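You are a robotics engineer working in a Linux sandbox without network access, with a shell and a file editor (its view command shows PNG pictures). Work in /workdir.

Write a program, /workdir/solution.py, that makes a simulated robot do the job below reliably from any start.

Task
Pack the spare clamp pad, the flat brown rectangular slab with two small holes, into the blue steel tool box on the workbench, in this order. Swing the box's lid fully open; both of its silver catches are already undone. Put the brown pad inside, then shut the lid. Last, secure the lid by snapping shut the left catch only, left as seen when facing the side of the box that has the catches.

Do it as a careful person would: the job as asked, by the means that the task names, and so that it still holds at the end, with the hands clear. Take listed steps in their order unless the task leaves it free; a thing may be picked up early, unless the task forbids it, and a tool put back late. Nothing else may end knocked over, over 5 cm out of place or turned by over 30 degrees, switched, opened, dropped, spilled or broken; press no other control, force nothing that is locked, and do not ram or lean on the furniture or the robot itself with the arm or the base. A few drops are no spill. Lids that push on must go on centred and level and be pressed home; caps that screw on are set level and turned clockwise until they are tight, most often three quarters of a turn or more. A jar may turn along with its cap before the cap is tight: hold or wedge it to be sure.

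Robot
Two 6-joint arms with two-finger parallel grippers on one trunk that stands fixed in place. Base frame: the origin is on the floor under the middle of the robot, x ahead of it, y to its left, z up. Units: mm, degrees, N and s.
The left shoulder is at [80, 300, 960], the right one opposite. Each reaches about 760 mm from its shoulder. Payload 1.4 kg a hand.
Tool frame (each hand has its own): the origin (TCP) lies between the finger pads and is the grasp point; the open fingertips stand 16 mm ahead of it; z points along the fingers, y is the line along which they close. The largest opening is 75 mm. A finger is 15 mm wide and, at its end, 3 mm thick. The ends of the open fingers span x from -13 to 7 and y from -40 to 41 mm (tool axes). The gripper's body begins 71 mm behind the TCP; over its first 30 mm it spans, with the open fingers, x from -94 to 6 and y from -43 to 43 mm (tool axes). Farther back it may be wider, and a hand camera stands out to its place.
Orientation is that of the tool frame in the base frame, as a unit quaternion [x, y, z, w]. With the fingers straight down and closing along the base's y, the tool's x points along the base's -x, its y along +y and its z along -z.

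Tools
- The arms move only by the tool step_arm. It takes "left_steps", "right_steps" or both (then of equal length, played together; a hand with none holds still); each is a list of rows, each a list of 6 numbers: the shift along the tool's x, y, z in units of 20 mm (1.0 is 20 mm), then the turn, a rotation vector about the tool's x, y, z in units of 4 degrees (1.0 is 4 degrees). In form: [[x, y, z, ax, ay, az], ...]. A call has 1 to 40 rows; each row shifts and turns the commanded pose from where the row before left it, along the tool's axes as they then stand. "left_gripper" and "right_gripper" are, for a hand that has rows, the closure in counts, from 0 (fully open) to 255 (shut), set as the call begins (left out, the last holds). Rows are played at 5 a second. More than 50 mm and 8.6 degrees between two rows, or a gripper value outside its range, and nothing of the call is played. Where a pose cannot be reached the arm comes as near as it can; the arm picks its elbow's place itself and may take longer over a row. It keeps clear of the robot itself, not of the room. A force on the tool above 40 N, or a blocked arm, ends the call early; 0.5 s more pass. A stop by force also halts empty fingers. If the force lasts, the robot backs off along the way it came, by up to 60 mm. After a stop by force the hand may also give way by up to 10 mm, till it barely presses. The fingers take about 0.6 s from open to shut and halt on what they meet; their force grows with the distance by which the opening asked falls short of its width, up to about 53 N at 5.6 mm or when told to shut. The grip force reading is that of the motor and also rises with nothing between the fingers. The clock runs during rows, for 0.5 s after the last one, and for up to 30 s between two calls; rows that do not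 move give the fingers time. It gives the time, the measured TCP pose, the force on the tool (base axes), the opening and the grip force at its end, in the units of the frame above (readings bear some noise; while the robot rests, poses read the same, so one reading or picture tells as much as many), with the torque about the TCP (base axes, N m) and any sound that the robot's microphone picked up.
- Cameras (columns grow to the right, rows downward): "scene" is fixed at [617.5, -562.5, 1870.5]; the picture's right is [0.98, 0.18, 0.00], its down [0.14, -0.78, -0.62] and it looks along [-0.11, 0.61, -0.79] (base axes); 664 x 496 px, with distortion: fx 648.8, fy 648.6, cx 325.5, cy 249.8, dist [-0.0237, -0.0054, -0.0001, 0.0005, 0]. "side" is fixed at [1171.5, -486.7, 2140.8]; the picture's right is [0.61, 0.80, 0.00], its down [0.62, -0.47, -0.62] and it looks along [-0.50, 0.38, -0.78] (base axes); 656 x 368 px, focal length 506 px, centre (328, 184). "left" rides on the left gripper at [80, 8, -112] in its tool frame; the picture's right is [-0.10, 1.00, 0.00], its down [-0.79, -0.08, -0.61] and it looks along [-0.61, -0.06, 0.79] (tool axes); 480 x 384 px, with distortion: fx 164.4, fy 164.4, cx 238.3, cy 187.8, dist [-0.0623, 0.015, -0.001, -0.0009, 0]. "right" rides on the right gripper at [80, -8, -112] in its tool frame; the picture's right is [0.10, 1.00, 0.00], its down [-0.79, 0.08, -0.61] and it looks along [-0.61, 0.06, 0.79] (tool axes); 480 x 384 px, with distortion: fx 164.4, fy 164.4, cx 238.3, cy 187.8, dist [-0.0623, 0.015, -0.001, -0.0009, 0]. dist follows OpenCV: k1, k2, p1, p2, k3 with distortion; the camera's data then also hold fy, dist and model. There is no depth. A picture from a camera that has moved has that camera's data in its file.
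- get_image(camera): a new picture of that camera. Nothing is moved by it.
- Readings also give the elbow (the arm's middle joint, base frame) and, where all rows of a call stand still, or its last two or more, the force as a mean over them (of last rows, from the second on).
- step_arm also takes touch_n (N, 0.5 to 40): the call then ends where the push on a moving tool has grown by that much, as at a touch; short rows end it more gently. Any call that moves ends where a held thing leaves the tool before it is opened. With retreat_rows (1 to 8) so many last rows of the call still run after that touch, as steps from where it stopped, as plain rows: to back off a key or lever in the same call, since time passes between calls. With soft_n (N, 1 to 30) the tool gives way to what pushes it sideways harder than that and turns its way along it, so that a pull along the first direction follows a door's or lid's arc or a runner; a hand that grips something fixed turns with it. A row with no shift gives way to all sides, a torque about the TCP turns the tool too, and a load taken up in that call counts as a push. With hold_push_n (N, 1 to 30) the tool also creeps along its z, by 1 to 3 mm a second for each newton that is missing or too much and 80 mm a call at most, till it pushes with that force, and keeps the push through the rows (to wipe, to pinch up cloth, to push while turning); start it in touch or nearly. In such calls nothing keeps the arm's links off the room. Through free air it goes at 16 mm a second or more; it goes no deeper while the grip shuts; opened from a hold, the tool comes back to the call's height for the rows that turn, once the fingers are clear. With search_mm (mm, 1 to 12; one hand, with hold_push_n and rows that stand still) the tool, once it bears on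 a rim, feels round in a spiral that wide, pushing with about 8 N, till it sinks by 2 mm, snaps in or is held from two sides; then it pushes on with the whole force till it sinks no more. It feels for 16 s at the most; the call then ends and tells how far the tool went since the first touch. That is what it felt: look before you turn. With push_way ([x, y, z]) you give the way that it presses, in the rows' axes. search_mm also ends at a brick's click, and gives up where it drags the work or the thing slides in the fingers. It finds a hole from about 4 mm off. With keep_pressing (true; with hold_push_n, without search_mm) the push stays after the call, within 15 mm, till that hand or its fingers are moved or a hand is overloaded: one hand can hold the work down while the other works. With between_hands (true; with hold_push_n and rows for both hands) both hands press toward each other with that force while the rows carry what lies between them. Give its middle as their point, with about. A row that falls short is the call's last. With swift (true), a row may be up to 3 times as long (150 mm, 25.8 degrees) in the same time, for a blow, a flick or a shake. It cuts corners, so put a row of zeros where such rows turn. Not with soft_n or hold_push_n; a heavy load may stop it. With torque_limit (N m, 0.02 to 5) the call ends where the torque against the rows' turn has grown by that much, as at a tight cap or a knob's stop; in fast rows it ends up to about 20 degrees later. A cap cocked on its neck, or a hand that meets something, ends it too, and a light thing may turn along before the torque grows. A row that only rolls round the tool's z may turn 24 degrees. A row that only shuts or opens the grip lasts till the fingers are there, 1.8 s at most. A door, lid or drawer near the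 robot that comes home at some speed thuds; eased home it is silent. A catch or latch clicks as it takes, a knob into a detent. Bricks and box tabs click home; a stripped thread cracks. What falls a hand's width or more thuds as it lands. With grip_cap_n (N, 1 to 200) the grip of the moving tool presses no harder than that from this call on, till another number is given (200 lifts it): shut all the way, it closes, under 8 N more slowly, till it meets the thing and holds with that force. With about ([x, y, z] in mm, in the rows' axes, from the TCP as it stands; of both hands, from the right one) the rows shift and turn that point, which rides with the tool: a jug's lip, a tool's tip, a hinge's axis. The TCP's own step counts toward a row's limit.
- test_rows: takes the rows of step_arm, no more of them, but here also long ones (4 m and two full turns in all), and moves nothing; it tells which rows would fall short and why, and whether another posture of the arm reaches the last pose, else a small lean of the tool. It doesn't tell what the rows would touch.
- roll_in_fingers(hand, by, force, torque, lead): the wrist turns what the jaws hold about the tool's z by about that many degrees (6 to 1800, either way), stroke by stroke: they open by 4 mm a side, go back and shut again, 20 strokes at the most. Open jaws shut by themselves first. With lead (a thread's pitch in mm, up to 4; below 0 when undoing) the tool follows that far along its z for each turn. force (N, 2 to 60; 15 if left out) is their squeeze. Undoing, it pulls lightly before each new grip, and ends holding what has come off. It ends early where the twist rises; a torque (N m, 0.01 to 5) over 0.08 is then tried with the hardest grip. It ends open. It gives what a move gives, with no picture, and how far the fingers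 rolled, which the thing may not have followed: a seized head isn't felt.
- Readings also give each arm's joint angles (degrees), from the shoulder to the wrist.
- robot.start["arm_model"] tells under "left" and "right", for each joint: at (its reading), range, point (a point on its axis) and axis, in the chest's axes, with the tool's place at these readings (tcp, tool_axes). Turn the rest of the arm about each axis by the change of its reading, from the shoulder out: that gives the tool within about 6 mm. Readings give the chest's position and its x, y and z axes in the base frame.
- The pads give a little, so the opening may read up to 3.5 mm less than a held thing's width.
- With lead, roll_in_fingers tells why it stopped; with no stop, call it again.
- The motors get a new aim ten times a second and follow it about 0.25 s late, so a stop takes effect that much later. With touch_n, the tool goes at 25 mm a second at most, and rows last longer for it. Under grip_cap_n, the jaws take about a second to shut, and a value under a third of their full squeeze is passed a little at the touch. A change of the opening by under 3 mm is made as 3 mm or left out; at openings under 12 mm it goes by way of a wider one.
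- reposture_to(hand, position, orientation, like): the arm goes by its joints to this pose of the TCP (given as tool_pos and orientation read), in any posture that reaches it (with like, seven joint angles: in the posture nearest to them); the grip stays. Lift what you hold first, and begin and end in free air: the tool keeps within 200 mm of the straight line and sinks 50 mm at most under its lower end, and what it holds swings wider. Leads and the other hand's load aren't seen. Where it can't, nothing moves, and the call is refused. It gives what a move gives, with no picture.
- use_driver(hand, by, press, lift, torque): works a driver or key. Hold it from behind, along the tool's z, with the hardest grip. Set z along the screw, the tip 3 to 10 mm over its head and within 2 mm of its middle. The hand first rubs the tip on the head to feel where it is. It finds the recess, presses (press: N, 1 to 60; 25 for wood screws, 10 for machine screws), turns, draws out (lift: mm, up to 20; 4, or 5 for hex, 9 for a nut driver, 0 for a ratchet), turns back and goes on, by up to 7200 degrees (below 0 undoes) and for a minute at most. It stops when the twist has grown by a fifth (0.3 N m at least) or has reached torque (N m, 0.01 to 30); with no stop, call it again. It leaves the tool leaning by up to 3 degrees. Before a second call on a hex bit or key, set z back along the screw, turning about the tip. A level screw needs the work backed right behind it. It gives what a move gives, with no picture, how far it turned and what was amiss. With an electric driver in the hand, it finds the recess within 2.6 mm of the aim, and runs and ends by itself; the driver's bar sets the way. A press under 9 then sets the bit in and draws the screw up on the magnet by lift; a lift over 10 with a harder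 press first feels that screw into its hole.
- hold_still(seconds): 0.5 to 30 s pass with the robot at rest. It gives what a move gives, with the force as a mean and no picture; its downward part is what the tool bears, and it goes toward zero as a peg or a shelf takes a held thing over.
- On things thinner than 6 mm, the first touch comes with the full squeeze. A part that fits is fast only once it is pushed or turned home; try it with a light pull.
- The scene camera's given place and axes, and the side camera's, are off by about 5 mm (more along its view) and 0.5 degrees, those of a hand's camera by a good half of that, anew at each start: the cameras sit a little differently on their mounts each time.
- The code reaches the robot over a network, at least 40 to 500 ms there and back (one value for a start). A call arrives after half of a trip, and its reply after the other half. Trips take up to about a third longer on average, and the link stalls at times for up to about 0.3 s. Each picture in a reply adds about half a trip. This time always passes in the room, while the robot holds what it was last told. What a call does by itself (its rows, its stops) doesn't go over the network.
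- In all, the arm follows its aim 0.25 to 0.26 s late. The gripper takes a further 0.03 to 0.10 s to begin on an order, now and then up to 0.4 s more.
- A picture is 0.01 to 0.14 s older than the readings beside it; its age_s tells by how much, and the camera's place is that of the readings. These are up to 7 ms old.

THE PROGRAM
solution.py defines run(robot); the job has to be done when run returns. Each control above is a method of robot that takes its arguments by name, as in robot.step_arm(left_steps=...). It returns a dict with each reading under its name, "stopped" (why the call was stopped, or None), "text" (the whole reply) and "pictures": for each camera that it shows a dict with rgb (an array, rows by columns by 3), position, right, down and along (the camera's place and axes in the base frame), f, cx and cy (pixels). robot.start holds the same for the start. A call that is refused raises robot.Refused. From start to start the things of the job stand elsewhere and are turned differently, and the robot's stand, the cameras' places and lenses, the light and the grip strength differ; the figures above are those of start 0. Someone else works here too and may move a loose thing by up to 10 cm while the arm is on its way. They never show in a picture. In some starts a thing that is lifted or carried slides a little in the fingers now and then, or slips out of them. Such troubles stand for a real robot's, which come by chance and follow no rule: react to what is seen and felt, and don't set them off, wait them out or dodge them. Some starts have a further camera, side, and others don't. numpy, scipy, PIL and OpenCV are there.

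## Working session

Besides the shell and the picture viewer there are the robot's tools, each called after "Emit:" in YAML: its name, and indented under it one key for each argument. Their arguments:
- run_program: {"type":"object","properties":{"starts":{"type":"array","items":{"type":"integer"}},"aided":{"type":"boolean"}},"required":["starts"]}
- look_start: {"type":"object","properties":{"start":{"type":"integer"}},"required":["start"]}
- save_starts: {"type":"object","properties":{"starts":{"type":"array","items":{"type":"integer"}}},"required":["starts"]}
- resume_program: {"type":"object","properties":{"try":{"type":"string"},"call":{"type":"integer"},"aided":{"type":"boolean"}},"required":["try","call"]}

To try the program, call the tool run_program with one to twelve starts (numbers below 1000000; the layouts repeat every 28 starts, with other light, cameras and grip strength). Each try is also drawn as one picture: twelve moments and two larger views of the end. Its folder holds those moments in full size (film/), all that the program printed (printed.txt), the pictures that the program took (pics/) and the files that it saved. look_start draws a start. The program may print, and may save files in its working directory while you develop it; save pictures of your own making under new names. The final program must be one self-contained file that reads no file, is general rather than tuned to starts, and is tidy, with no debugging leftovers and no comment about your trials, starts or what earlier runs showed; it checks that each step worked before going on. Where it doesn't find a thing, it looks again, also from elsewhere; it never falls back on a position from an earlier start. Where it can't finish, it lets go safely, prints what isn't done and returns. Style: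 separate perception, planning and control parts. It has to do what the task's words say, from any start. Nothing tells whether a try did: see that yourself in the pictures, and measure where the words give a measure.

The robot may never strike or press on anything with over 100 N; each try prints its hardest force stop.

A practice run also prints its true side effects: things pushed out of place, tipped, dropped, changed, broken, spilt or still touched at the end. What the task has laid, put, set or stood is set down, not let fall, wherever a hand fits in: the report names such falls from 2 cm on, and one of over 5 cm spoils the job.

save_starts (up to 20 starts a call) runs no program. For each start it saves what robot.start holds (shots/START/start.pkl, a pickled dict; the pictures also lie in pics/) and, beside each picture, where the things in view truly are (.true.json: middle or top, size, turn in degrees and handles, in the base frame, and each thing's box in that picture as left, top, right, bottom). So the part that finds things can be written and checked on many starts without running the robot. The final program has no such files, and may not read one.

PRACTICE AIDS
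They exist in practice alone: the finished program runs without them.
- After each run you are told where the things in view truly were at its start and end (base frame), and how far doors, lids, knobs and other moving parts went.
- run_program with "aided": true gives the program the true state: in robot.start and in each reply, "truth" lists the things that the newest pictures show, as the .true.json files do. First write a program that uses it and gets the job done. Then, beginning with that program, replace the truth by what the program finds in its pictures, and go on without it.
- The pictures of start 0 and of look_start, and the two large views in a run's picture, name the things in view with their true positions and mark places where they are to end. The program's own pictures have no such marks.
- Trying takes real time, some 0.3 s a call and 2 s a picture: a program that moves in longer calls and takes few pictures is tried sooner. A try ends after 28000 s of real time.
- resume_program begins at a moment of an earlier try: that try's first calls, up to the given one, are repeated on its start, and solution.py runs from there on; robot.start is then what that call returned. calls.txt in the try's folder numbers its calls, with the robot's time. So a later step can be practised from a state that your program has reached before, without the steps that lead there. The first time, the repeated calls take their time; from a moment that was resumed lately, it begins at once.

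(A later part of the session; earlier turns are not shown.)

```bash
cd /workdir && ls && cat build.sh && cat src/a_model.py
```

```text
__pycache__
build.sh
dev
pics
runs
shots
solution.py
src
start0
view
#!/bin/bash
# build.sh [final|extra files]
cd /workdir/src
cat [a-e]_*.py z_debug.py > ../dev/sol.py
if [ "$1" = final ]; then cat [a-e]_*.py | grep -v '# DEBUG' > ../solution.py; else cat [a-e]_*.py "$@" z_debug.py > ../solution.py; fi
python3 -m py_compile ../solution.py
"""Pack the spare clamp pad into the blue tool box, shut the lid and snap the left catch.

Parts: models (frames, arms, shapes), perception, planning, control and the job itself.
Units are mm and degrees. A pose is a 4 x 4 matrix; most helpers also take stacks of them.
"""
import itertools

import cv2
import numpy as np
from scipy.spatial.transform import Rotation

# ======================================================================================
# Models: frames
# ======================================================================================

X, Y, Z = 0, 1, 2


def turn(axis, degrees):
    angle = np.radians(degrees)
    i, j = (axis + 1) % 3, (axis + 2) % 3
    pose = np.zeros(np.shape(angle) + (4, 4))
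    pose[..., axis, axis] = pose[..., 3, 3] = 1
    pose[..., i, i] = pose[..., j, j] = np.cos(angle)
    pose[..., j, i] = np.sin(angle)
    pose[..., i, j] = -np.sin(angle)
    return pose


def shift(x, y, z):
    offset = np.stack(np.broadcast_arrays(x, y, z), -1)
    pose = np.zeros(offset.shape[:-1] + (4, 4)) + np.eye(4)
    pose[..., :3, 3] = offset
    return pose


def make_pose(rotation, position):
    pose = shift(*position)
    pose[:3, :3] = rotation.as_matrix()
    return pose


def twist(vector):
    """The pose for a shift and a rotation vector."""
    return make_pose(Rotation.from_rotvec(vector[3:], degrees=True), vector[:3])


def untwist(pose):
    return np.r_[pose[:3, 3], Rotation.from_matrix(pose[:3, :3]).as_rotvec(degrees=True)]


def inv(pose):
    return np.linalg.inv(pose)


def apply(pose, points):
    points = np.asarray(points, float)
    if points.ndim == 1:
        return pose[..., :3, :3] @ points + pose[..., :3, 3]
    return points @ np.swapaxes(pose[..., :3, :3], -1, -2) + pose[..., None, :3, 3]


def norm(vectors):
    return np.sqrt(np.square(vectors).sum(-1))


def ramp(value, low, high):
    return np.clip((value - low) / (high - low), 0, 1)


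def combinations(*axes):
    """One flat array per axis that together list every combination of the values."""
    return [a.ravel() for a in np.meshgrid(*axes, indexing="ij")]


def line(start, end, mm=8.0, degrees=3.0):
    """Poses along the straight way from start (left out) to end."""
    way = untwist(inv(start) @ end)
    count = int(np.ceil(max(norm(way[:3]) / mm, norm(way[3:]) / degrees, 1)))
    return np.array([start @ twist(way * (i + 1) / count) for i in range(count)])


def aim(yaw, pitch, roll=0.0):
    """Fingers toward yaw and pitched below the horizon; at roll 0 the camera hangs underneath."""
    return turn(Z, yaw) @ turn(Y, 90 + np.asarray(pitch)) @ turn(Z, roll)


class Block:
    """A cuboid given by two opposite corners in a frame."""

    def __init__(self, low, high, pose=np.eye(4)):
        self.low, self.high, self.pose = np.array(low, float), np.array(high, float), pose

    def at(self, pose):
        return Block(self.low, self.high, pose @ self.pose)

    def grown(self, margin):
        return Block(self.low - margin, self.high + margin, self.pose)

    def corners(self):
        return apply(self.pose, list(itertools.product(*zip(self.low, self.high))))

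    def distance(self, points):
        local = apply(inv(self.pose), points)
        return norm(local - np.clip(local, self.low, self.high))

    def entry(self, eye, rays):
        """The multiple of each ray at which it enters the block; infinite for a miss."""
        origin = apply(inv(self.pose), eye)
        along = rays @ self.pose[:3, :3] + 1e-12
        a, b = (self.low - origin) / along, (self.high - origin) / along
        first, last = np.minimum(a, b).max(-1), np.maximum(a, b).min(-1)
        return np.where((first < last) & (first > 0), first, np.inf)

    def edges(self):
        """Each edge's two ends and the normals of its two faces, in the block's frame."""
        bounds = np.array([self.low, self.high])
        for axis, i, j in itertools.product(range(3), range(2), range(2)):
            u, v = (axis + 1) % 3, (axis + 2) % 3
            ends = bounds.copy()
            ends[:, u], ends[:, v] = bounds[i, u], bounds[j, v]
            yield ends, np.eye(3)[[u, v]] * [[2 * i - 1], [2 * j - 1]]


# ======================================================================================
# Models: the things
# ======================================================================================

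BENCH_HEIGHT = 900.0

# Box frame: origin in the middle of the bottom, y from the catches to the hinge, z up.
# Facing the catches, x runs to the right. The lid's parts are given as they lie when it is shut.
BODY = Block((-190, -95, 0), (190, 95, 125))
LID = Block((-190, -95, 125), (190, 95, 155))
SHUT_BOX = Block(BODY.low, LID.high)
FLOOR_HEIGHT = 3.0
INSIDE = Block((-187, -92, FLOOR_HEIGHT), (187, 92, 125))
WALLS = [Block((-190, -95, 0), (190, -92, 125)), Block((-190, 92, 0), (190, 95, 125)),
         Block((-190, -95, 0), (-187, 95, 125)), Block((187, -95, 0), (190, 95, 125))]
TAB = Block((-35, -117, 140), (35, -95, 146))
HANDLE = Block((-67, -9, 155), (67, 9, 189))
STUDS = [Block((x - 4, -110, 131), (x + 4, -95, 141)) for x in (-110, 110)]
HINGE = shift(0, 98, 124)
LID_OPEN = 100.0

# Catch frame: origin at the pivot; the lever points along z and stands upright when it is shut.
CATCH_PIVOT = shift(-110, -95, 89)
CATCH_FIN = Block((-17, -26, 8), (-7, -3, 60))
CATCH_PARTS = [CATCH_FIN, Block((-14, -10, -7), (8, 0, 7)), Block((-8, -10, 52), (8, -3, 60))]
CATCH_OPEN = 80.0
MIRROR = np.diag([-1.0, 1, 1, 1])

PAD = Block((-60, -31, -9), (60, 31, 9))
PAD_WIDTH = 62.0


def lid_frame(box, angle):
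    return box @ HINGE @ turn(X, -np.asarray(angle)) @ inv(HINGE)


def catch_frame(box, angle):
    """Frame of the left catch; give box @ MIRROR for the right one."""
    return box @ CATCH_PIVOT @ turn(Y, -np.asarray(angle))


# ======================================================================================
# Models: the arms
# ======================================================================================

SIDES = {"left": 1, "right": -1}
UPPER_ARM, FOREARM, FOREARM_BEND, WRIST_LINK = 264.0, 252.3, 13.76, 74.0
WRIST_TO_TCP = shift(43.8, 0, 166.5)
JOINT_LOW = np.array([-100.0, -70, 28, -84, 14, -113])
JOINT_HIGH = np.array([100.0, 110, 165, 84, 166, 113])
FULL_OPENING = 75.0

# Finger outline in the tool frame as rows of (x, distance from the gripping face, z).
FINGER_BACK = np.array([(7.4, 1.9, 13), (7.9, 3.3, 4), (7.9, 4.8, -5), (8.0, 6.4, -14),
                        (8.4, 9.5, -23), (8.4, 13.2, -32), (8.4, 17.0, -41), (8.6, 20.5, -50)])
FINGER_BLADE = np.array([(-6.8, -0.3, 11), (-14.8, -0.4, 2), (-22.1, -0.3, -8), (-31.4, 0.3, -18)])
FINGER_END = np.array([(7.4, 0, 14.0), (-3, 0, 15.0), (-7, 0, 12.0)])


def shoulder(hand):
    return shift(60, 300 * SIDES[hand], 960)


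def camera_mount(hand):
    s = SIDES[hand]
    axes = [[-0.0978 * s, -0.787, -0.6091], [0.9952, -0.0773 * s, -0.0599 * s], [0, -0.612, 0.7908]]
    return make_pose(Rotation.from_matrix(axes), (80, 8 * s, -112))


class Arm:
    """Kinematics of one arm; offsets and base_error say how it differs from its readings."""

    def __init__(self, hand, offsets=np.zeros(6), base_error=np.zeros(6)):
        self.side, self.offsets = SIDES[hand], offsets
        self.base = shoulder(hand) @ twist(base_error)

    def frames(self, joints):
        """Poses of the elbow, the two wrist joints and the tool."""
        q = np.moveaxis(joints + self.offsets, -1, 0)
        elbow = (self.base @ turn(Z, -self.side * q[0]) @ shift(20, 0, 0) @ turn(Y, q[1])
                 @ shift(0, 0, UPPER_ARM) @ turn(Y, q[2] - FOREARM_BEND))
        pitch = elbow @ shift(0, 0, FOREARM) @ turn(Y, q[3] + FOREARM_BEND)
        wrist = pitch @ shift(0, 0, WRIST_LINK)
        tool = wrist @ turn(X, self.side * (90 - q[4])) @ turn(Z, -self.side * q[5]) @ WRIST_TO_TCP
        return elbow, pitch, wrist, tool

    def tool(self, joints):
        return self.frames(joints)[-1]

    def joints(self, tool):
        """Joint readings for a tool pose; out of reach, they lie outside the joints' limits."""
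        wrist = inv(self.base) @ tool @ inv(WRIST_TO_TCP)
        x, y, z = np.moveaxis(wrist[..., :3, 3], -1, 0)
        swing = np.arctan2(y, x)
        m = turn(Z, -np.degrees(swing)) @ wrist
        pitch = (np.arctan2(m[..., 0, 2], m[..., 2, 2]) + 1) % (2 * np.pi) - 1
        yaw = -np.arcsin(np.clip(m[..., 1, 2], -1, 1))
        roll = np.arctan2(m[..., 1, 0], m[..., 1, 1])
        out, up = np.hypot(x, y) - 20 - WRIST_LINK * np.sin(pitch), z - WRIST_LINK * np.cos(pitch)
        cosine = (out ** 2 + up ** 2 - UPPER_ARM ** 2 - FOREARM ** 2) / (2 * UPPER_ARM * FOREARM)
        bend = np.arccos(np.clip(cosine, -1, 1))
        lean = np.arctan2(out, up) - np.arctan2(FOREARM * np.sin(bend), UPPER_ARM + FOREARM * np.cos(bend))
        q = np.stack([-self.side * swing, lean, bend, pitch - lean - bend,
                      -self.side * yaw, -self.side * roll], -1)
        return np.degrees(q) + [0, 0, FOREARM_BEND, -FOREARM_BEND, 90, 0] - self.offsets


def joint_slack(joints):
    """Degrees left to the nearest joint limit."""
    return np.minimum(joints - JOINT_LOW, JOINT_HIGH - joints).min(-1)


def finger_balls(opening):
    """Rows of (x, y, z, radius) in the tool frame that cover both fingers."""
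    slices = [(12, -7, 2), (6, -12, 2), (-1, -17, 2.5), (-9, -24, 3), (-19, -33, 4.5),
              (-31, -45, 7), (-44, -62, 10), (-59, -95, 13)]
    return np.array([(x, side * (opening / 2 + r - 0.5), z, r) for z, reach, r in slices for side in (-1, 1)
                     for x in np.linspace(reach + r, 8.5 - r, int((8 - reach) / (1.6 * r + 5)) + 1)])


HAND_BALLS = np.array(
    [(x, y, -81, 18) for x in (-82, -57, -31, -6) for y in (-31, 0, 31)]
    + [(-44, 0, z, 33) for z in (-108, -135, -166)] + [(-82, 0, -100, 16)]
    + [(x, 0, -123, 11) for x in (0, 20, 40, 60)] + [(87, y, -121, 20) for y in (-8, 8)], float)
FOREARM_BALLS = np.array([(0, 0, 0, 48)] + [(-55 * (1 - t), 0, FOREARM * t, 42)
                                            for t in np.linspace(0.1, 1, 7)])
WRIST_BALLS = np.array([(-58, 0, 0, 44), (-52, 0, -38, 38), (0, 0, -37, 40)], float)
PAD_BALLS = np.array([(x, y, 0, 10) for x in np.linspace(-53, 53, 7) for y in (-24, -8, 8, 24)
                      if abs(x) > 50 or abs(y) > 20])


def arm_balls(arm, joints, opening, load=None):
    """Centres and radii of balls that cover an arm; load is the held pad's pose in the tool frame."""
    elbow, _, wrist, tool = arm.frames(joints)
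    groups = [(tool, finger_balls(opening)), (tool, HAND_BALLS), (wrist, WRIST_BALLS), (elbow, FOREARM_BALLS)]
    if load is not None:
        groups.append((tool @ load, PAD_BALLS))
    return (np.concatenate([apply(frame, balls[:, :3]) for frame, balls in groups], -2),
            np.concatenate([balls[:, 3] for _, balls in groups]))
```

```bash
cd /workdir && cat src/b_perception.py
```

```text
# ======================================================================================
# Perception: pictures, colours and edges
# ======================================================================================

GAMMA = 2.2


class View:
    """One picture with its lens."""

    def __init__(self, camera, picture):
        self.camera = camera
        rgb = picture["rgb"].astype(np.float32)
        self.colours = cv2.GaussianBlur(rgb, (0, 0), 0.8)
        self.linear = cv2.GaussianBlur((rgb / 255) ** GAMMA, (0, 0), 0.6)
        self.size = np.array(rgb.shape[1::-1])
        axes = np.column_stack([picture["right"], picture["down"], picture["along"]])
        self.given_pose = make_pose(Rotation.from_matrix(axes), picture["position"])
        self.focal = np.array([picture["f"], picture.get("fy", picture["f"])], float)
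        self.centre = np.array([picture["cx"], picture["cy"]], float)
        self.dist = np.array(picture.get("dist", np.zeros(5)), float)
        self.hidden = np.zeros(rgb.shape[:2], np.uint8)

    def project(self, points):
        """Pixels of points given in the camera's frame."""
        x, y = np.moveaxis(points[..., :2] / np.maximum(points[..., 2:], 1.0), -1, 0)
        r2 = np.minimum(x * x + y * y, 0.5 * np.square(self.size / self.focal).sum())
        k1, k2, p1, p2, k3 = self.dist
        radial = 1 + r2 * (k1 + r2 * (k2 + r2 * k3))
        a, b = np.clip(x, -3, 3), np.clip(y, -3, 3)
        return np.stack([x * radial + 2 * p1 * a * b + p2 * (r2 + 2 * a * a),
                         y * radial + 2 * p2 * a * b + p1 * (r2 + 2 * b * b)], -1) * self.focal + self.centre

    def rays(self, pixels):
        """Directions in the camera's frame of a list of pixels."""
        matrix = np.array([[self.focal[0], 0, self.centre[0]], [0, self.focal[1], self.centre[1]], [0, 0, 1]])
        flat = cv2.undistortPoints(np.array(pixels, float).reshape(-1, 1, 2), matrix, self.dist).reshape(-1, 2)
        return np.c_[flat, np.ones(len(flat))]

    def shows(self, points, border=4):
        """Whether points in the camera's frame fall in the picture where no arm hides it."""
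        pixels = self.project(points)
        inside = (points[..., 2] > 15) & (pixels >= border).all(-1) & (pixels < self.size - border).all(-1)
        u, v = np.moveaxis(np.clip(pixels, 0, self.size - 1).round().astype(int), -1, 0)
        return inside & (self.hidden[v, u] == 0)

    def hide(self, points, margin):
        hull = cv2.convexHull(np.clip(self.project(points), -4000, 4000).astype(np.int32))
        cv2.fillConvexPoly(self.hidden, hull, 1)
        cv2.polylines(self.hidden, [hull], True, 1, 2 * margin + 1)


def sample(image, pixels):
    return cv2.remap(image, pixels.astype(np.float32), None, cv2.INTER_LINEAR, borderMode=cv2.BORDER_REPLICATE)


def warmth(colour):
    return (colour[..., 0] - colour[..., 2]) / (colour[..., 0] + colour[..., 2] + 20)


def blue(colour):
    return ramp(-warmth(colour), 0.08, 0.18)


def darker(inside, outside):
    return ramp((outside.sum(-1) + 15) / (inside.sum(-1) + 15), 1.15, 1.4)


def box_outline(inside, outside):
    return blue(inside) * ramp(warmth(outside) - warmth(inside), 0.06, 0.14) * ramp(warmth(outside), -0.24, -0.16)


def box_crease(inside, outside):
    return blue(inside) * blue(outside)


def pad_outline(inside, outside):
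    return ramp(warmth(inside), 0.0, 0.05) * np.maximum(darker(inside, outside), blue(outside))


def finger_outline(inside, outside):
    return ramp(inside.max(-1), 105, 85) * darker(inside, outside)


def find_edges(view, pixels, normals, reach, judge):
    """Search along each normal for the strongest edge whose colours suit the judge."""
    steps = np.arange(-reach - 5, reach + 5.01, 0.5)
    lines = pixels[:, None] + steps[:, None] * normals[:, None]
    sideways = (normals[:, ::-1] * [1, -1])[:, None]
    linear = sum(sample(view.linear, lines + k * sideways) for k in (-1.5, 0, 1.5)) / 3
    colour = 255 * linear ** (1 / GAMMA)

    def at(profile, offset):
        return profile[:, 10 + offset:len(steps) - 10 + offset]

    slope = norm(at(linear, 1) - at(linear, -1))
    suits = np.maximum(judge(at(colour, -6), at(colour, 7)), judge(at(colour, -10), at(colour, 7)))
    peak = (slope[:, 1:-1] >= slope[:, :-2]) & (slope[:, 1:-1] > slope[:, 2:])
    score = (norm(at(colour, 3) - at(colour, -3)) * suits * (suits > 0.4))[:, 1:-1] * peak
    rows, best = np.arange(len(pixels)), score.argmax(1)
    a, b, c = (slope[rows, best + k] for k in range(3))
    found = score[rows, best] > 8
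    offset = steps[11 + best] + 0.25 * (a - c) / np.minimum(a - 2 * b + c, -1e-9)
    return pixels + normals * np.where(found, offset, 0)[:, None], found


def spread_along(view, to_camera, curve, outward, spacing):
    """Evenly spaced visible points of a curve, with their outward normals in the picture."""
    points = apply(to_camera, curve)
    pixels = view.project(points)
    tangents = np.gradient(pixels, axis=0)
    lengths = norm(tangents) + 1e-9
    normals = tangents[:, ::-1] * [1, -1] / lengths[:, None]
    beyond = view.project(apply(to_camera, curve + outward)) - pixels
    normals *= np.where((beyond * normals).sum(1) < 0, -1, 1)[:, None]
    shown = np.flatnonzero(view.shows(points))
    kept = shown[np.unique(np.cumsum(lengths[shown]) // spacing, return_index=True)[1]]
    return curve[kept], normals[kept]


# ======================================================================================
# Perception: what is known of the arms, the cameras and the things
# ======================================================================================

class World:
    """A Gaussian belief that every picture refines by fitting the shapes' edges.

    It covers the errors of the arms' readings and of the cameras' places as well as the
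    poses of the things, so the hands come to know where they truly are.
    """

    SPREADS = {
        **{hand + part: spread for hand in SIDES for part, spread in [
            (" joints", [0.6, 0.6, 0.7, 2.5, 2.5, 3]), (" base", [7, 6, 5, 0.4, 0.6, 0.05]),
            (" mount", [2, 2, 3.5, 0.3, 0.3, 0.3])]},
        "scene mount": [4, 4, 12, 0.5, 0.5, 0.5], "side mount": [4, 4, 12, 0.5, 0.5, 0.5],
        "shake": [0.8, 0.8, 0.8, 0.15, 0.15, 0.15],
        "bench": [8], "box": [15, 15, 4, 4], "lid": [0.01], "pad": [10, 10, 0.1, 0.1, 0.1, 6]}

    def __init__(self):
        ends = np.cumsum([len(spread) for spread in self.SPREADS.values()])
        self.index = {name: np.arange(end - len(spread), end)
                      for (name, spread), end in zip(self.SPREADS.items(), ends)}
        self.mean = np.zeros(ends[-1])
        self.mean[self.index["bench"]] = BENCH_HEIGHT
        self.cov = np.diag(np.concatenate(list(self.SPREADS.values())) ** 2)
        self.joints, self.opening = {}, {}
        self.catch = CATCH_OPEN
        self.pad_anchor = None
        self.pad_holder = None

    def get(self, name, state=None):
        return (self.mean if state is None else state)[self.index[name]]

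    def reset(self, name, value, spread=None):
        index = self.index[name]
        self.mean[index] = value
        self.cov[index, :] = self.cov[:, index] = 0
        self.cov[index, index] = np.square(self.SPREADS[name] if spread is None else spread)

    def loosen(self, name, spread):
        self.cov[self.index[name], self.index[name]] += np.square(spread)

    def place_pad(self, pose, holder=None, spread=None):
        """Start anew on the pad, which lies at this pose or rides there in the holder's fingers."""
        self.pad_holder = holder
        self.pad_anchor = inv(self.tool(holder) if holder else shift(0, 0, self.bench())) @ pose
        self.reset("pad", 0, spread)

    def arm(self, hand, state=None):
        return Arm(hand, self.get(hand + " joints", state), self.get(hand + " base", state))

    def tool(self, hand, state=None):
        return self.arm(hand, state).tool(self.joints[hand])

    def camera(self, view, state=None):
        name = view.camera
        rough = self.tool(name, state) @ camera_mount(name) if name in SIDES else view.given_pose
        shake = self.get("shake", state) * (1 if name in SIDES else 0.1)
        return rough @ twist(self.get(name + " mount", state) + shake)

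    def bench(self, state=None):
        return self.get("bench", state)[0]

    def box(self, state=None):
        """The box rests on its rear edge; its front may be propped up."""
        x, y, yaw, tilt = self.get("box", state)
        rear = shift(0, BODY.high[Y], 0)
        return shift(x, y, self.bench(state)) @ turn(Z, yaw) @ rear @ turn(X, -tilt) @ inv(rear)

    def lid_angle(self, state=None):
        return self.get("lid", state)[0]

    def lid(self, state=None):
        return lid_frame(self.box(state), self.lid_angle(state))

    def pad(self, state=None):
        support = self.tool(self.pad_holder, state) if self.pad_holder else shift(0, 0, self.bench(state))
        return support @ self.pad_anchor @ twist(self.get("pad", state))

    def load(self, hand):
        return self.pad_anchor @ twist(self.get("pad")) if self.pad_holder == hand else None

    def balls(self, hand):
        return arm_balls(self.arm(hand), self.joints[hand], self.opening[hand])

    def catch_blocks(self):
        """The parts of the left catch, then those of the right one."""
        frames = catch_frame(self.box(), self.catch), catch_frame(self.box() @ MIRROR, CATCH_OPEN)
        return [part.at(frame) for frame in frames for part in CATCH_PARTS]

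    def unobstructed(self, eye, points):
        """Whether no part of the box stands between the eye and each point."""
        box, lid = self.box(), self.lid()
        blocks = [wall.at(box) for wall in WALLS] + [part.at(lid) for part in (LID, TAB, HANDLE)]
        rays = points - eye
        first = np.min([block.entry(eye, rays) for block in blocks + self.catch_blocks()], 0)
        return (1 - first) * norm(rays) < 1

    def hide_arms(self, view):
        """Mark the parts of a picture that the arms cover."""
        to_camera = inv(self.camera(view))
        ring = np.array([(np.cos(a), np.sin(a), 0) for a in np.arange(8) * np.pi / 4] + [(0, 0, 1), (0, 0, -1)])
        for hand in SIDES:
            if hand == view.camera:
                mount = to_camera @ self.tool(hand)
                finger = np.vstack([FINGER_BACK, FINGER_BLADE, [(9, 24, -62), (-70, 0, -62), (-70, 24, -66)]])
                for side in (-1, 1):
                    view.hide(apply(mount, (finger + [0, self.opening[hand] / 2, 0]) * [1, side, 1]), 3)
                view.hide(apply(mount, Block((-90, -44, -90), (6, 44, -60)).corners()), 3)
                view.hide(apply(mount, Block((-60, -30, -160), (-25, 30, -90)).corners()), 3)
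            else:
                centres, radii = self.balls(hand)
                for centre, radius in zip(apply(to_camera, centres), radii):
                    if centre[Z] > radius + 5:
                        view.hide(centre + radius * ring, 1)

    def _to_camera(self, view, part, state):
        if part == "fingers":
            return inv(camera_mount(view.camera) @ twist(self.get(view.camera + " mount", state)))
        return inv(self.camera(view, state)) @ {"box": self.box, "lid": self.lid, "pad": self.pad}[part](state)

    def _curves(self, view, part, to_camera):
        """The part's edges that face the camera, each with its outward direction and its judge."""
        if part == "fingers":
            opening = self.opening[view.camera]
            for side, (knots, out) in itertools.product((-1, 1), ((FINGER_BACK, 1), (FINGER_BLADE, -1))):
                if out > 0 or opening > 25:
                    curve = np.vstack([np.linspace(a, b, 8, endpoint=False) for a, b in zip(knots, knots[1:])])
                    yield (curve + [0, opening / 2, 0]) * [1, side, 1], [0, side * out, 0], finger_outline
            return
        shut = self.lid_angle() < 1
        block = {"box": BODY, "lid": LID, "pad": PAD}[part]
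        eye = inv(to_camera)[:3, 3]
        for ends, normals in block.edges():
            facing = (normals @ (eye - ends[0]) > 0).sum()
            seam = part != "pad" and (ends[:, Z] == BODY.high[Z]).all()
            if facing == 0 or (facing == 2 and part == "pad") or (seam and (shut or (ends[:, Y] > 0).all())):
                continue
            judge = pad_outline if part == "pad" else box_outline if facing == 1 else box_crease
            yield np.linspace(ends[0], ends[1], 200)[3:-3], normals.sum(0), judge

    def _match(self, view, part, reach):
        """Points on the part's edges with their normals, the edges found for them, and whether found."""
        to_camera = self._to_camera(view, part, self.mean)
        camera = self.camera(view)
        groups = {}
        for curve, outward, judge in self._curves(view, part, to_camera):
            if judge is not box_crease or reach <= 4:
                spacing = 5 if part in ("box", "lid") else 3
                groups.setdefault(judge, []).append(spread_along(view, to_camera, curve, outward, spacing))
        matches = [(np.zeros((0, 3)), np.zeros((0, 2)), np.zeros((0, 2)), np.zeros(0, bool))]
        for judge, pieces in groups.items():
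            points, normals = map(np.concatenate, zip(*pieces))
            if part != "fingers" and len(points):
                keep = self.unobstructed(camera[:3, 3], apply(camera @ to_camera, points))
                if judge is box_outline:
                    beside = view.rays(view.project(apply(to_camera, points)) + 4 * normals) @ camera[:3, :3].T
                    for block in BODY.at(self.box()), LID.at(self.lid()), TAB.at(self.lid()):
                        keep &= np.isinf(block.entry(camera[:3, 3], beside))
                points, normals = points[keep], normals[keep]
            if len(points):
                edges, found = find_edges(view, view.project(apply(to_camera, points)), normals, reach, judge)
                keep = found | (judge is not box_crease)
                matches.append((points[keep], normals[keep], edges[keep], found[keep]))
        return [np.concatenate(column) for column in zip(*matches)]

    def _misses(self, view, matches, state):
        return [((view.project(apply(self._to_camera(view, part, state), points)) - edges) * normals).sum(1)
                for part, (points, normals, edges, _) in matches.items()]

    def fit(self, view, parts, reach=8, needed=0.5):
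        """Refine the belief from one picture. Where the edges disagree with it, it is left as it was."""
        self.reset("shake", 0)
        before, information = self.mean.copy(), inv(self.cov)
        names = [name for name in self.index if name.split()[0] in (view.camera, self.pad_holder) or " " not in name]
        free = np.concatenate([self.index[name] for name in names])
        for pixels in [r for r in (40, 26, 16, 10, 6) if r <= reach] + [4, 3]:
            matches = {part: self._match(view, part, pixels) for part in parts}
            found = np.concatenate([match[3] for match in matches.values()])
            origin = self.mean.copy()
            miss = np.concatenate(self._misses(view, matches, origin))
            jacobian = np.zeros((len(miss), len(origin)))
            for i in free:
                nudged = origin + 1e-3 * (np.arange(len(origin)) == i)
                jacobian[:, i] = (np.concatenate(self._misses(view, matches, nudged)) - miss) / 1e-3
            for scale in pixels / np.array([1, 1.5, 2, 3, 4, 5]):
                left = miss + jacobian @ (self.mean - origin)
                weight = found / (1 + (left / scale) ** 2) ** 2 / max(scale, 1) ** 2
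                hessian = information + jacobian.T @ (jacobian * weight[:, None])
                gradient = jacobian.T @ (weight * left) + information @ (self.mean - before)
                self.mean = self.mean - np.linalg.solve(hessian, gradient)
        agree = found & (np.abs(np.concatenate(self._misses(view, matches, self.mean))) < 1.2)
        surprise = (self.mean - before) @ information @ (self.mean - before)
        good = agree.sum() >= max(14, needed * len(agree)) and surprise < 70
        trace("fit", self, view, parts, matches, agree, surprise, good)  # DEBUG
        if good:
            self.cov = inv(hessian)
        else:
            self.mean = before
        return good


# ======================================================================================
# Perception: finding things without a good guess
# ======================================================================================

def best_overlap(eye, rays, evidence, candidates):
    """Index and overlap of the list of blocks whose silhouette best covers the evidence on the rays."""
    scores = []
    for blocks in candidates:
        covered = np.isfinite(np.min([block.entry(eye, rays) for block in blocks], 0))
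        scores.append((evidence * covered).sum() / (np.maximum(evidence, covered).sum() + 1))
    return int(np.argmax(scores)), max(scores)


def deep_blue(view):
    """Mask of the picture's strongly blue parts."""
    mask = (warmth(view.colours) < -0.19) & (view.colours[..., 2] > 1.2 * view.colours[..., 1])
    return cv2.morphologyEx(mask.astype(np.uint8), cv2.MORPH_OPEN, np.ones((3, 3)))


def pixel_grid(view, low, high, step):
    """Pixels between two corners that no arm covers."""
    low, high = np.clip(low, 0, view.size).astype(int), np.clip(high, 0, view.size).astype(int)
    u, v = combinations(np.arange(low[0], high[0], step), np.arange(low[1], high[1], step))
    free = view.hidden[v, u] == 0
    return u[free], v[free]


def find_box(world, view):
    """Search a picture for the box, with its lid as last known, and put it into the belief."""
    count, labels, stats, centres = cv2.connectedComponentsWithStats(deep_blue(view))
    camera = world.camera(view)
    eye = camera[:3, 3]
    for label in 1 + np.argsort(-stats[1:, cv2.CC_STAT_AREA])[:3]:
        left, top, width, height, area = stats[label]
        ray = camera[:3, :3] @ view.rays([centres[label]])[0]
        u, v = pixel_grid(view, (left - 25, top - 25), (left + width + 25, top + height + 25), 2 + width // 60)
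        if area < 800 or ray[Z] > -0.05 or len(u) == 0:
            continue
        rays, evidence = view.rays(np.c_[u, v]) @ camera[:3, :3].T, labels[v, u] == label
        guess = np.r_[(eye + ray * (world.bench() + 85 - eye[Z]) / ray[Z])[:2], 0]
        for mm, turns in (35, range(-180, 180, 15)), (18, (-8, 0, 8)), (9, (-4, 0, 4)), (4, (-2, 0, 2)):
            options = guess + np.column_stack(combinations((-mm, 0, mm), (-mm, 0, mm), turns))
            poses = shift(options[:, 0], options[:, 1], world.bench()) @ turn(Z, options[:, 2])
            shapes = [[BODY.at(pose), LID.at(lid_frame(pose, world.lid_angle()))] for pose in poses]
            best, overlap = best_overlap(eye, rays, evidence, shapes)
            guess = options[best]
        if overlap < 0.55:
            continue
        if world.lid_angle() < 20 and not catches_in_front(view, inv(camera) @ poses[best]):
            guess[2] += 180
        kept = world.mean.copy(), world.cov.copy()
        world.reset("box", [guess[0], guess[1], (guess[2] + 180) % 360 - 180, 0])
        if world.fit(view, ("box", "lid"), reach=16):
            return True
        world.mean, world.cov = kept
    return False


def catches_in_front(view, to_camera):
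    """Whether the catches are on the -y side of the shut box, judged by the long side in view."""
    front_in_view = inv(to_camera)[Y, 3] < 0
    box = to_camera if front_in_view else to_camera @ turn(Z, 180)
    fin = np.linspace((-12, -22, 12), (-12, -22, 56), 12)
    points = np.vstack([apply(catch_frame(frame, CATCH_OPEN), fin) for frame in (box, box @ MIRROR)])
    wall = points - 30 * box[:3, Z]
    shown = view.shows(points) & view.shows(wall)
    tones = warmth(sample(view.colours, view.project(np.array([points, wall]))))
    silver = shown.any() and (tones[0] - tones[1])[shown].mean() > 0.08
    return silver == front_in_view


def measure_lid(world, view):
    """The lid's angle from the blue silhouette, or None where the picture doesn't show it."""
    camera, box = world.camera(view), world.box()
    angles = np.arange(0, 106, 4.0)
    swept = np.vstack([LID.at(frame).corners() for frame in lid_frame(box, angles)] + [BODY.at(box).corners()])
    pixels = view.project(apply(inv(camera), swept))
    u, v = pixel_grid(view, pixels.min(0), pixels.max(0), 3)
    if len(u) < 200:
        return None
    best, overlap = best_overlap(camera[:3, 3], view.rays(np.c_[u, v]) @ camera[:3, :3].T, deep_blue(view)[v, u],
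                                 [[BODY.at(box), LID.at(frame)] for frame in lid_frame(box, angles)])
    return angles[best] if overlap > 0.6 else None


def measure_catch(world, view, box):
    """A catch's angle from where its silver shows against the blue wall, or None if it isn't seen."""
    camera = world.camera(view)
    eye = camera[:3, 3]
    sweep = Block((-70, -27, -25), (22, 0, 64), box @ CATCH_PIVOT)
    pixels = view.project(apply(inv(camera), sweep.corners()))
    u, v = pixel_grid(view, pixels.min(0), pixels.max(0), 1)
    if len(u) < 100:
        return None
    rays = view.rays(np.c_[u, v]) @ camera[:3, :3].T
    keep = np.isfinite(sweep.entry(eye, rays)) & np.isfinite(SHUT_BOX.grown(-3).at(box).entry(eye, rays))
    if keep.sum() < 100:
        return None
    colours = view.colours[v[keep], u[keep]]
    silver = ramp(warmth(colours) - np.percentile(warmth(colours), 30), 0.08, 0.25)
    angles = np.arange(-6, 92, 2.0)
    best, overlap = best_overlap(eye, rays[keep], silver,
                                 [[part.at(frame) for part in CATCH_PARTS] for frame in catch_frame(box, angles)])
    trace("catch", view.camera, angles[best], overlap, keep.sum())  # DEBUG
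    return angles[best] if overlap > 0.35 else None


def find_pad(world, view, centre, span, height=0.0):
    """Search the level square around centre for the pad lying flat, and put it into the belief."""
    cell = 3.0
    camera = world.camera(view)
    ticks = np.arange(-span, span + 1, cell)
    x, y = np.meshgrid(centre[X] + ticks, centre[Y] + ticks)
    ground = np.stack([x, y, np.full(x.shape, world.bench() + height + 14)], -1)
    points = apply(inv(camera), ground)
    seen = view.shows(points, 1) & world.unobstructed(camera[:3, 3], ground)
    colours = sample(view.colours, view.project(points))
    tone, light = warmth(colours), colours.mean(-1)
    if seen.sum() < 300:
        return False
    if height:
        evidence = ramp(tone, -0.06, 0.02) * (INSIDE.at(world.box()).distance(ground) == 0)
    else:
        wood = seen & (tone >= np.percentile(tone[seen], 60))
        shade = light / np.percentile(light[wood], 75)
        evidence = (ramp(shade, 0.7, 0.58) * ramp(tone - np.median(tone[wood]), -0.12, -0.07)
                    * ramp(colours[..., 0] / (colours[..., 1] + 1), 1.6, 1.45) * (colours[..., 0] > colours[..., 1]))
    evidence = ((2 * evidence - 1) * seen).astype(np.float32)
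    dx, dy = np.meshgrid(*[np.arange(-28, 29) * cell] * 2)
    yaws, scores = np.arange(0, 180, 6.0), []
    for yaw in yaws:
        gap = PAD.at(turn(Z, yaw)).distance(np.stack([dx, dy, 0 * dx], -1))
        inner, ring = gap == 0, (gap > 3) & (gap < 15)
        kernel = (inner / inner.sum() - ring / ring.sum()) / 2
        scores.append(cv2.filter2D(evidence, -1, kernel, borderType=cv2.BORDER_CONSTANT))
    scores = np.array(scores)
    kept = world.mean.copy(), world.cov.copy(), world.pad_anchor, world.pad_holder
    for _ in range(3):
        k, i, j = np.unravel_index(scores.argmax(), scores.shape)
        trace("pad candidate", view.camera, x[i, j], y[i, j], yaws[k], scores[k, i, j])  # DEBUG
        if scores[k, i, j] < 0.38:
            break
        world.place_pad(shift(x[i, j], y[i, j], world.bench() + height + PAD.high[Z]) @ turn(Z, yaws[k]))
        if world.fit(view, ("pad",), reach=10 if view.camera in SIDES else 6, needed=0.6):
            return True
        scores[:, np.hypot(x - x[i, j], y - y[i, j]) < 30] = 0
    world.mean, world.cov, world.pad_anchor, world.pad_holder = kept
    return False
```

```bash
cd /workdir && cat src/z_debug.py dev/common.py dev/t7.py dev/probe_head.py; ls dev runs* 2>/dev/null
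```

```text
# ---- development only ----
import pickle, os, time
np.set_printoptions(precision=1, suppress=True, linewidth=220)
LOG = []; LINES = []; FITS = []; CLOCK = [0.0]
def _fmt(a):
    if isinstance(a, (float, np.floating)): return '%.2f' % a
    if isinstance(a, np.ndarray) and a.shape == (4, 4): return str(np.r_[a[:3, 3], Rotation.from_matrix(a[:3, :3]).as_euler('ZYX', degrees=True)])
    return str(a)
def trace(*a):
    if a[0] == 'fit':
        _, w, view, parts, matches, agree, surprise, good = a
        px = np.vstack([view.project(apply(w._to_camera(view, p, w.mean), m[0])) for p, m in matches.items()])
        FITS.append((len(LOG) - 1, view.camera, parts, px, agree, good, np.packbits(view.hidden)))
        a = ['fit', view.camera, '+'.join(parts), '%d/%d' % (agree.sum(), len(agree)), 'chi', surprise, 'ok' if good else 'REJECTED']
        if 'box' in parts: a += ['box', w.get('box'), 'lid', w.lid_angle(), 'bench', w.bench()]
        if 'pad' in parts: a += ['pad', w.pad()] + (['slid', w.get('pad')] if w.pad_holder else [])
    LINES.append('[%d %.0fs] ' % (len(LOG) - 1, CLOCK[0]) + ' '.join(_fmt(x) for x in a))
class Rec:
    def __init__(s, r): s.r = r; s.start = r.start; s.Refused = r.Refused; LOG.append(('start', {}, r.start))
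    def __getattr__(s, n):
        f = getattr(s.r, n)
        def g(**k):
            o = f(**k); LOG.append((n, k, o)); CLOCK[0] = o.get('clock', CLOCK[0])
            extra = [l for l in o['text'].split('\n') if not l.startswith(('clock', 'left_', 'right_', 'chest', 'taken')) and 'joints allow' not in l]
            if extra or o['stopped']: trace('NOTE', o['stopped'], extra)
            return o
        return g
if 'run' in globals():
    _run = run
    def run(robot):
        t = time.process_time()
        try: _run(Rec(robot))
        finally:
            trace('cpu', time.process_time() - t)
            open('trace.txt', 'w').write('\n'.join(LINES) + '\n')
            for n, k, o in LOG:
                for p in o['pictures'].values(): p['jpg'] = cv2.imencode('.jpg', p.pop('rgb'), [1, 97])[1]
            pickle.dump(LOG, open('log.pkl', 'wb')); pickle.dump(FITS, open('fits.pkl', 'wb'))
import pickle, json, glob, numpy as np, cv2
def load(s):
    d=pickle.load(open(f'/workdir/shots/{s}/start.pkl','rb'))
    T={}
    for f in sorted(glob.glob(f'/workdir/shots/{s}/pics/*.true.json')):
        for t in json.load(open(f))['things']:
            T.setdefault(t['name'],t)
    return d,T
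def save(path,rgb): cv2.imwrite(path,cv2.cvtColor(np.ascontiguousarray(rgb),cv2.COLOR_RGB2BGR))
def grid(ims,cols):
    h=max(i.shape[0] for i in ims); w=max(i.shape[1] for i in ims)
    rows=(len(ims)+cols-1)//cols
    G=np.zeros((rows*h,cols*w,3),np.uint8)
    for k,i in enumerate(ims):
        G[k//cols*h:k//cols*h+i.shape[0],k%cols*w:k%cols*w+i.shape[1]]=i
    return G
def log(run):
    f=glob.glob(f'/workdir/runs/{run:03d}_*/log.pkl') if isinstance(run,int) else [f'/workdir/runs/{run}/log.pkl']
    return pickle.load(open(f[0],'rb'))
def pics(run):
    out=[];last=None
    for i,(n,k,o) in enumerate(log(run)):
        if 'left_tool_pos' in o: last=o
        for c,p in o['pictures'].items(): out.append((i,c,p,last,o.get('truth')))
    return out
_log=log
def log(run):
    L=_log(run)
    for n,k,o in L:
        for p in o['pictures'].values():
            if 'jpg' in p: p['rgb']=cv2.imdecode(p['jpg'],1)
    return L
from common import *; from sol import *
import sys,vis
def world_of(d):
    w=World()
    for h in SIDES:
        w.joints[h]=Arm(h).joints(make_pose(Rotation.from_quat(d[h+'_orientation']),d[h+'_tool_pos'])); w.opening[h]=d[h+'_opening']
    return w
if __name__=='__main__':
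  for s in range(int(sys.argv[1]),int(sys.argv[2])):
    d,T=load(s); out=[s]
    for c in ['scene','side']:
        w=world_of(d); v=View(c,d['pictures'][c]); w.hide_arms(v); LINES.clear()
        ok=find_box(w,v); e=untwist(inv(vis.true_box(T))@w.box()); out+=[c,'box',ok and (int(norm(e[:3])),round(float(norm(e[3:])),1)),LINES[-1].split()[5] if LINES else '']
        ok=find_pad(w,v,w.box()[:3,3],520); sc=[l.split()[-1] for l in LINES if 'cand' in l]
        if ok: e=untwist(inv(inv(vis.true_box(T))@vis.true_pad(T))@inv(w.box())@w.pad())
        out+=['pad',ok and (int(norm(e[:3])),round(float((e[5]+90)%180-90),1)),sc,LINES[-1].split()[5] if ok else '']
    print(*out)
import pickle, time
LOG=[]
class Rec:
    def __init__(s,r): s.r=r; s.start=r.start; s.Refused=r.Refused; LOG.append(('start',{},r.start))
    def __getattr__(s,n):
        f=getattr(s.r,n)
        def g(**k):
            o=f(**k); LOG.append((n,k,o)); return o
        return g
def dump(): pickle.dump(LOG,open('log.pkl','wb'))
np.set_printoptions(precision=1,suppress=True,linewidth=200)
def meas(o,h): return pose(Rot.from_quat(o[h+'_orientation']).as_matrix(),o[h+'_tool_pos'])
def rows_between(A,B,mm=25,deg=6):
    D=inv(A)@B; rv=Rot.from_matrix(D[:3,:3]).as_rotvec()
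    n=int(max(1,np.ceil(np.linalg.norm(D[:3,3])/mm),np.ceil(np.degrees(np.linalg.norm(rv))/deg)))
    rows=[];P=np.eye(4)
    for i in range(1,n+1):
        Q=pose(Rot.from_rotvec(rv*i/n).as_matrix(),D[:3,3]*i/n); S=inv(P)@Q; P=Q
        rows.append(list(S[:3,3]/20)+list(np.degrees(Rot.from_matrix(S[:3,:3]).as_rotvec())/4))
    return [[float(x) for x in r] for r in rows]
def err(A,B): return B[:3,3]-A[:3,3], np.degrees(Rot.from_matrix(B[:3,:3]@A[:3,:3].T).as_rotvec())
dev:
calib.pkl
common.py
kin.py
p1.py
p2.py
probe_head.py
sol.py
t1.py
t2.py
t3.py
t4.py
t5.py
t6.py
t7.py
vis.py

runs:
003_start0
004_start0
004_start3
004_start7
```

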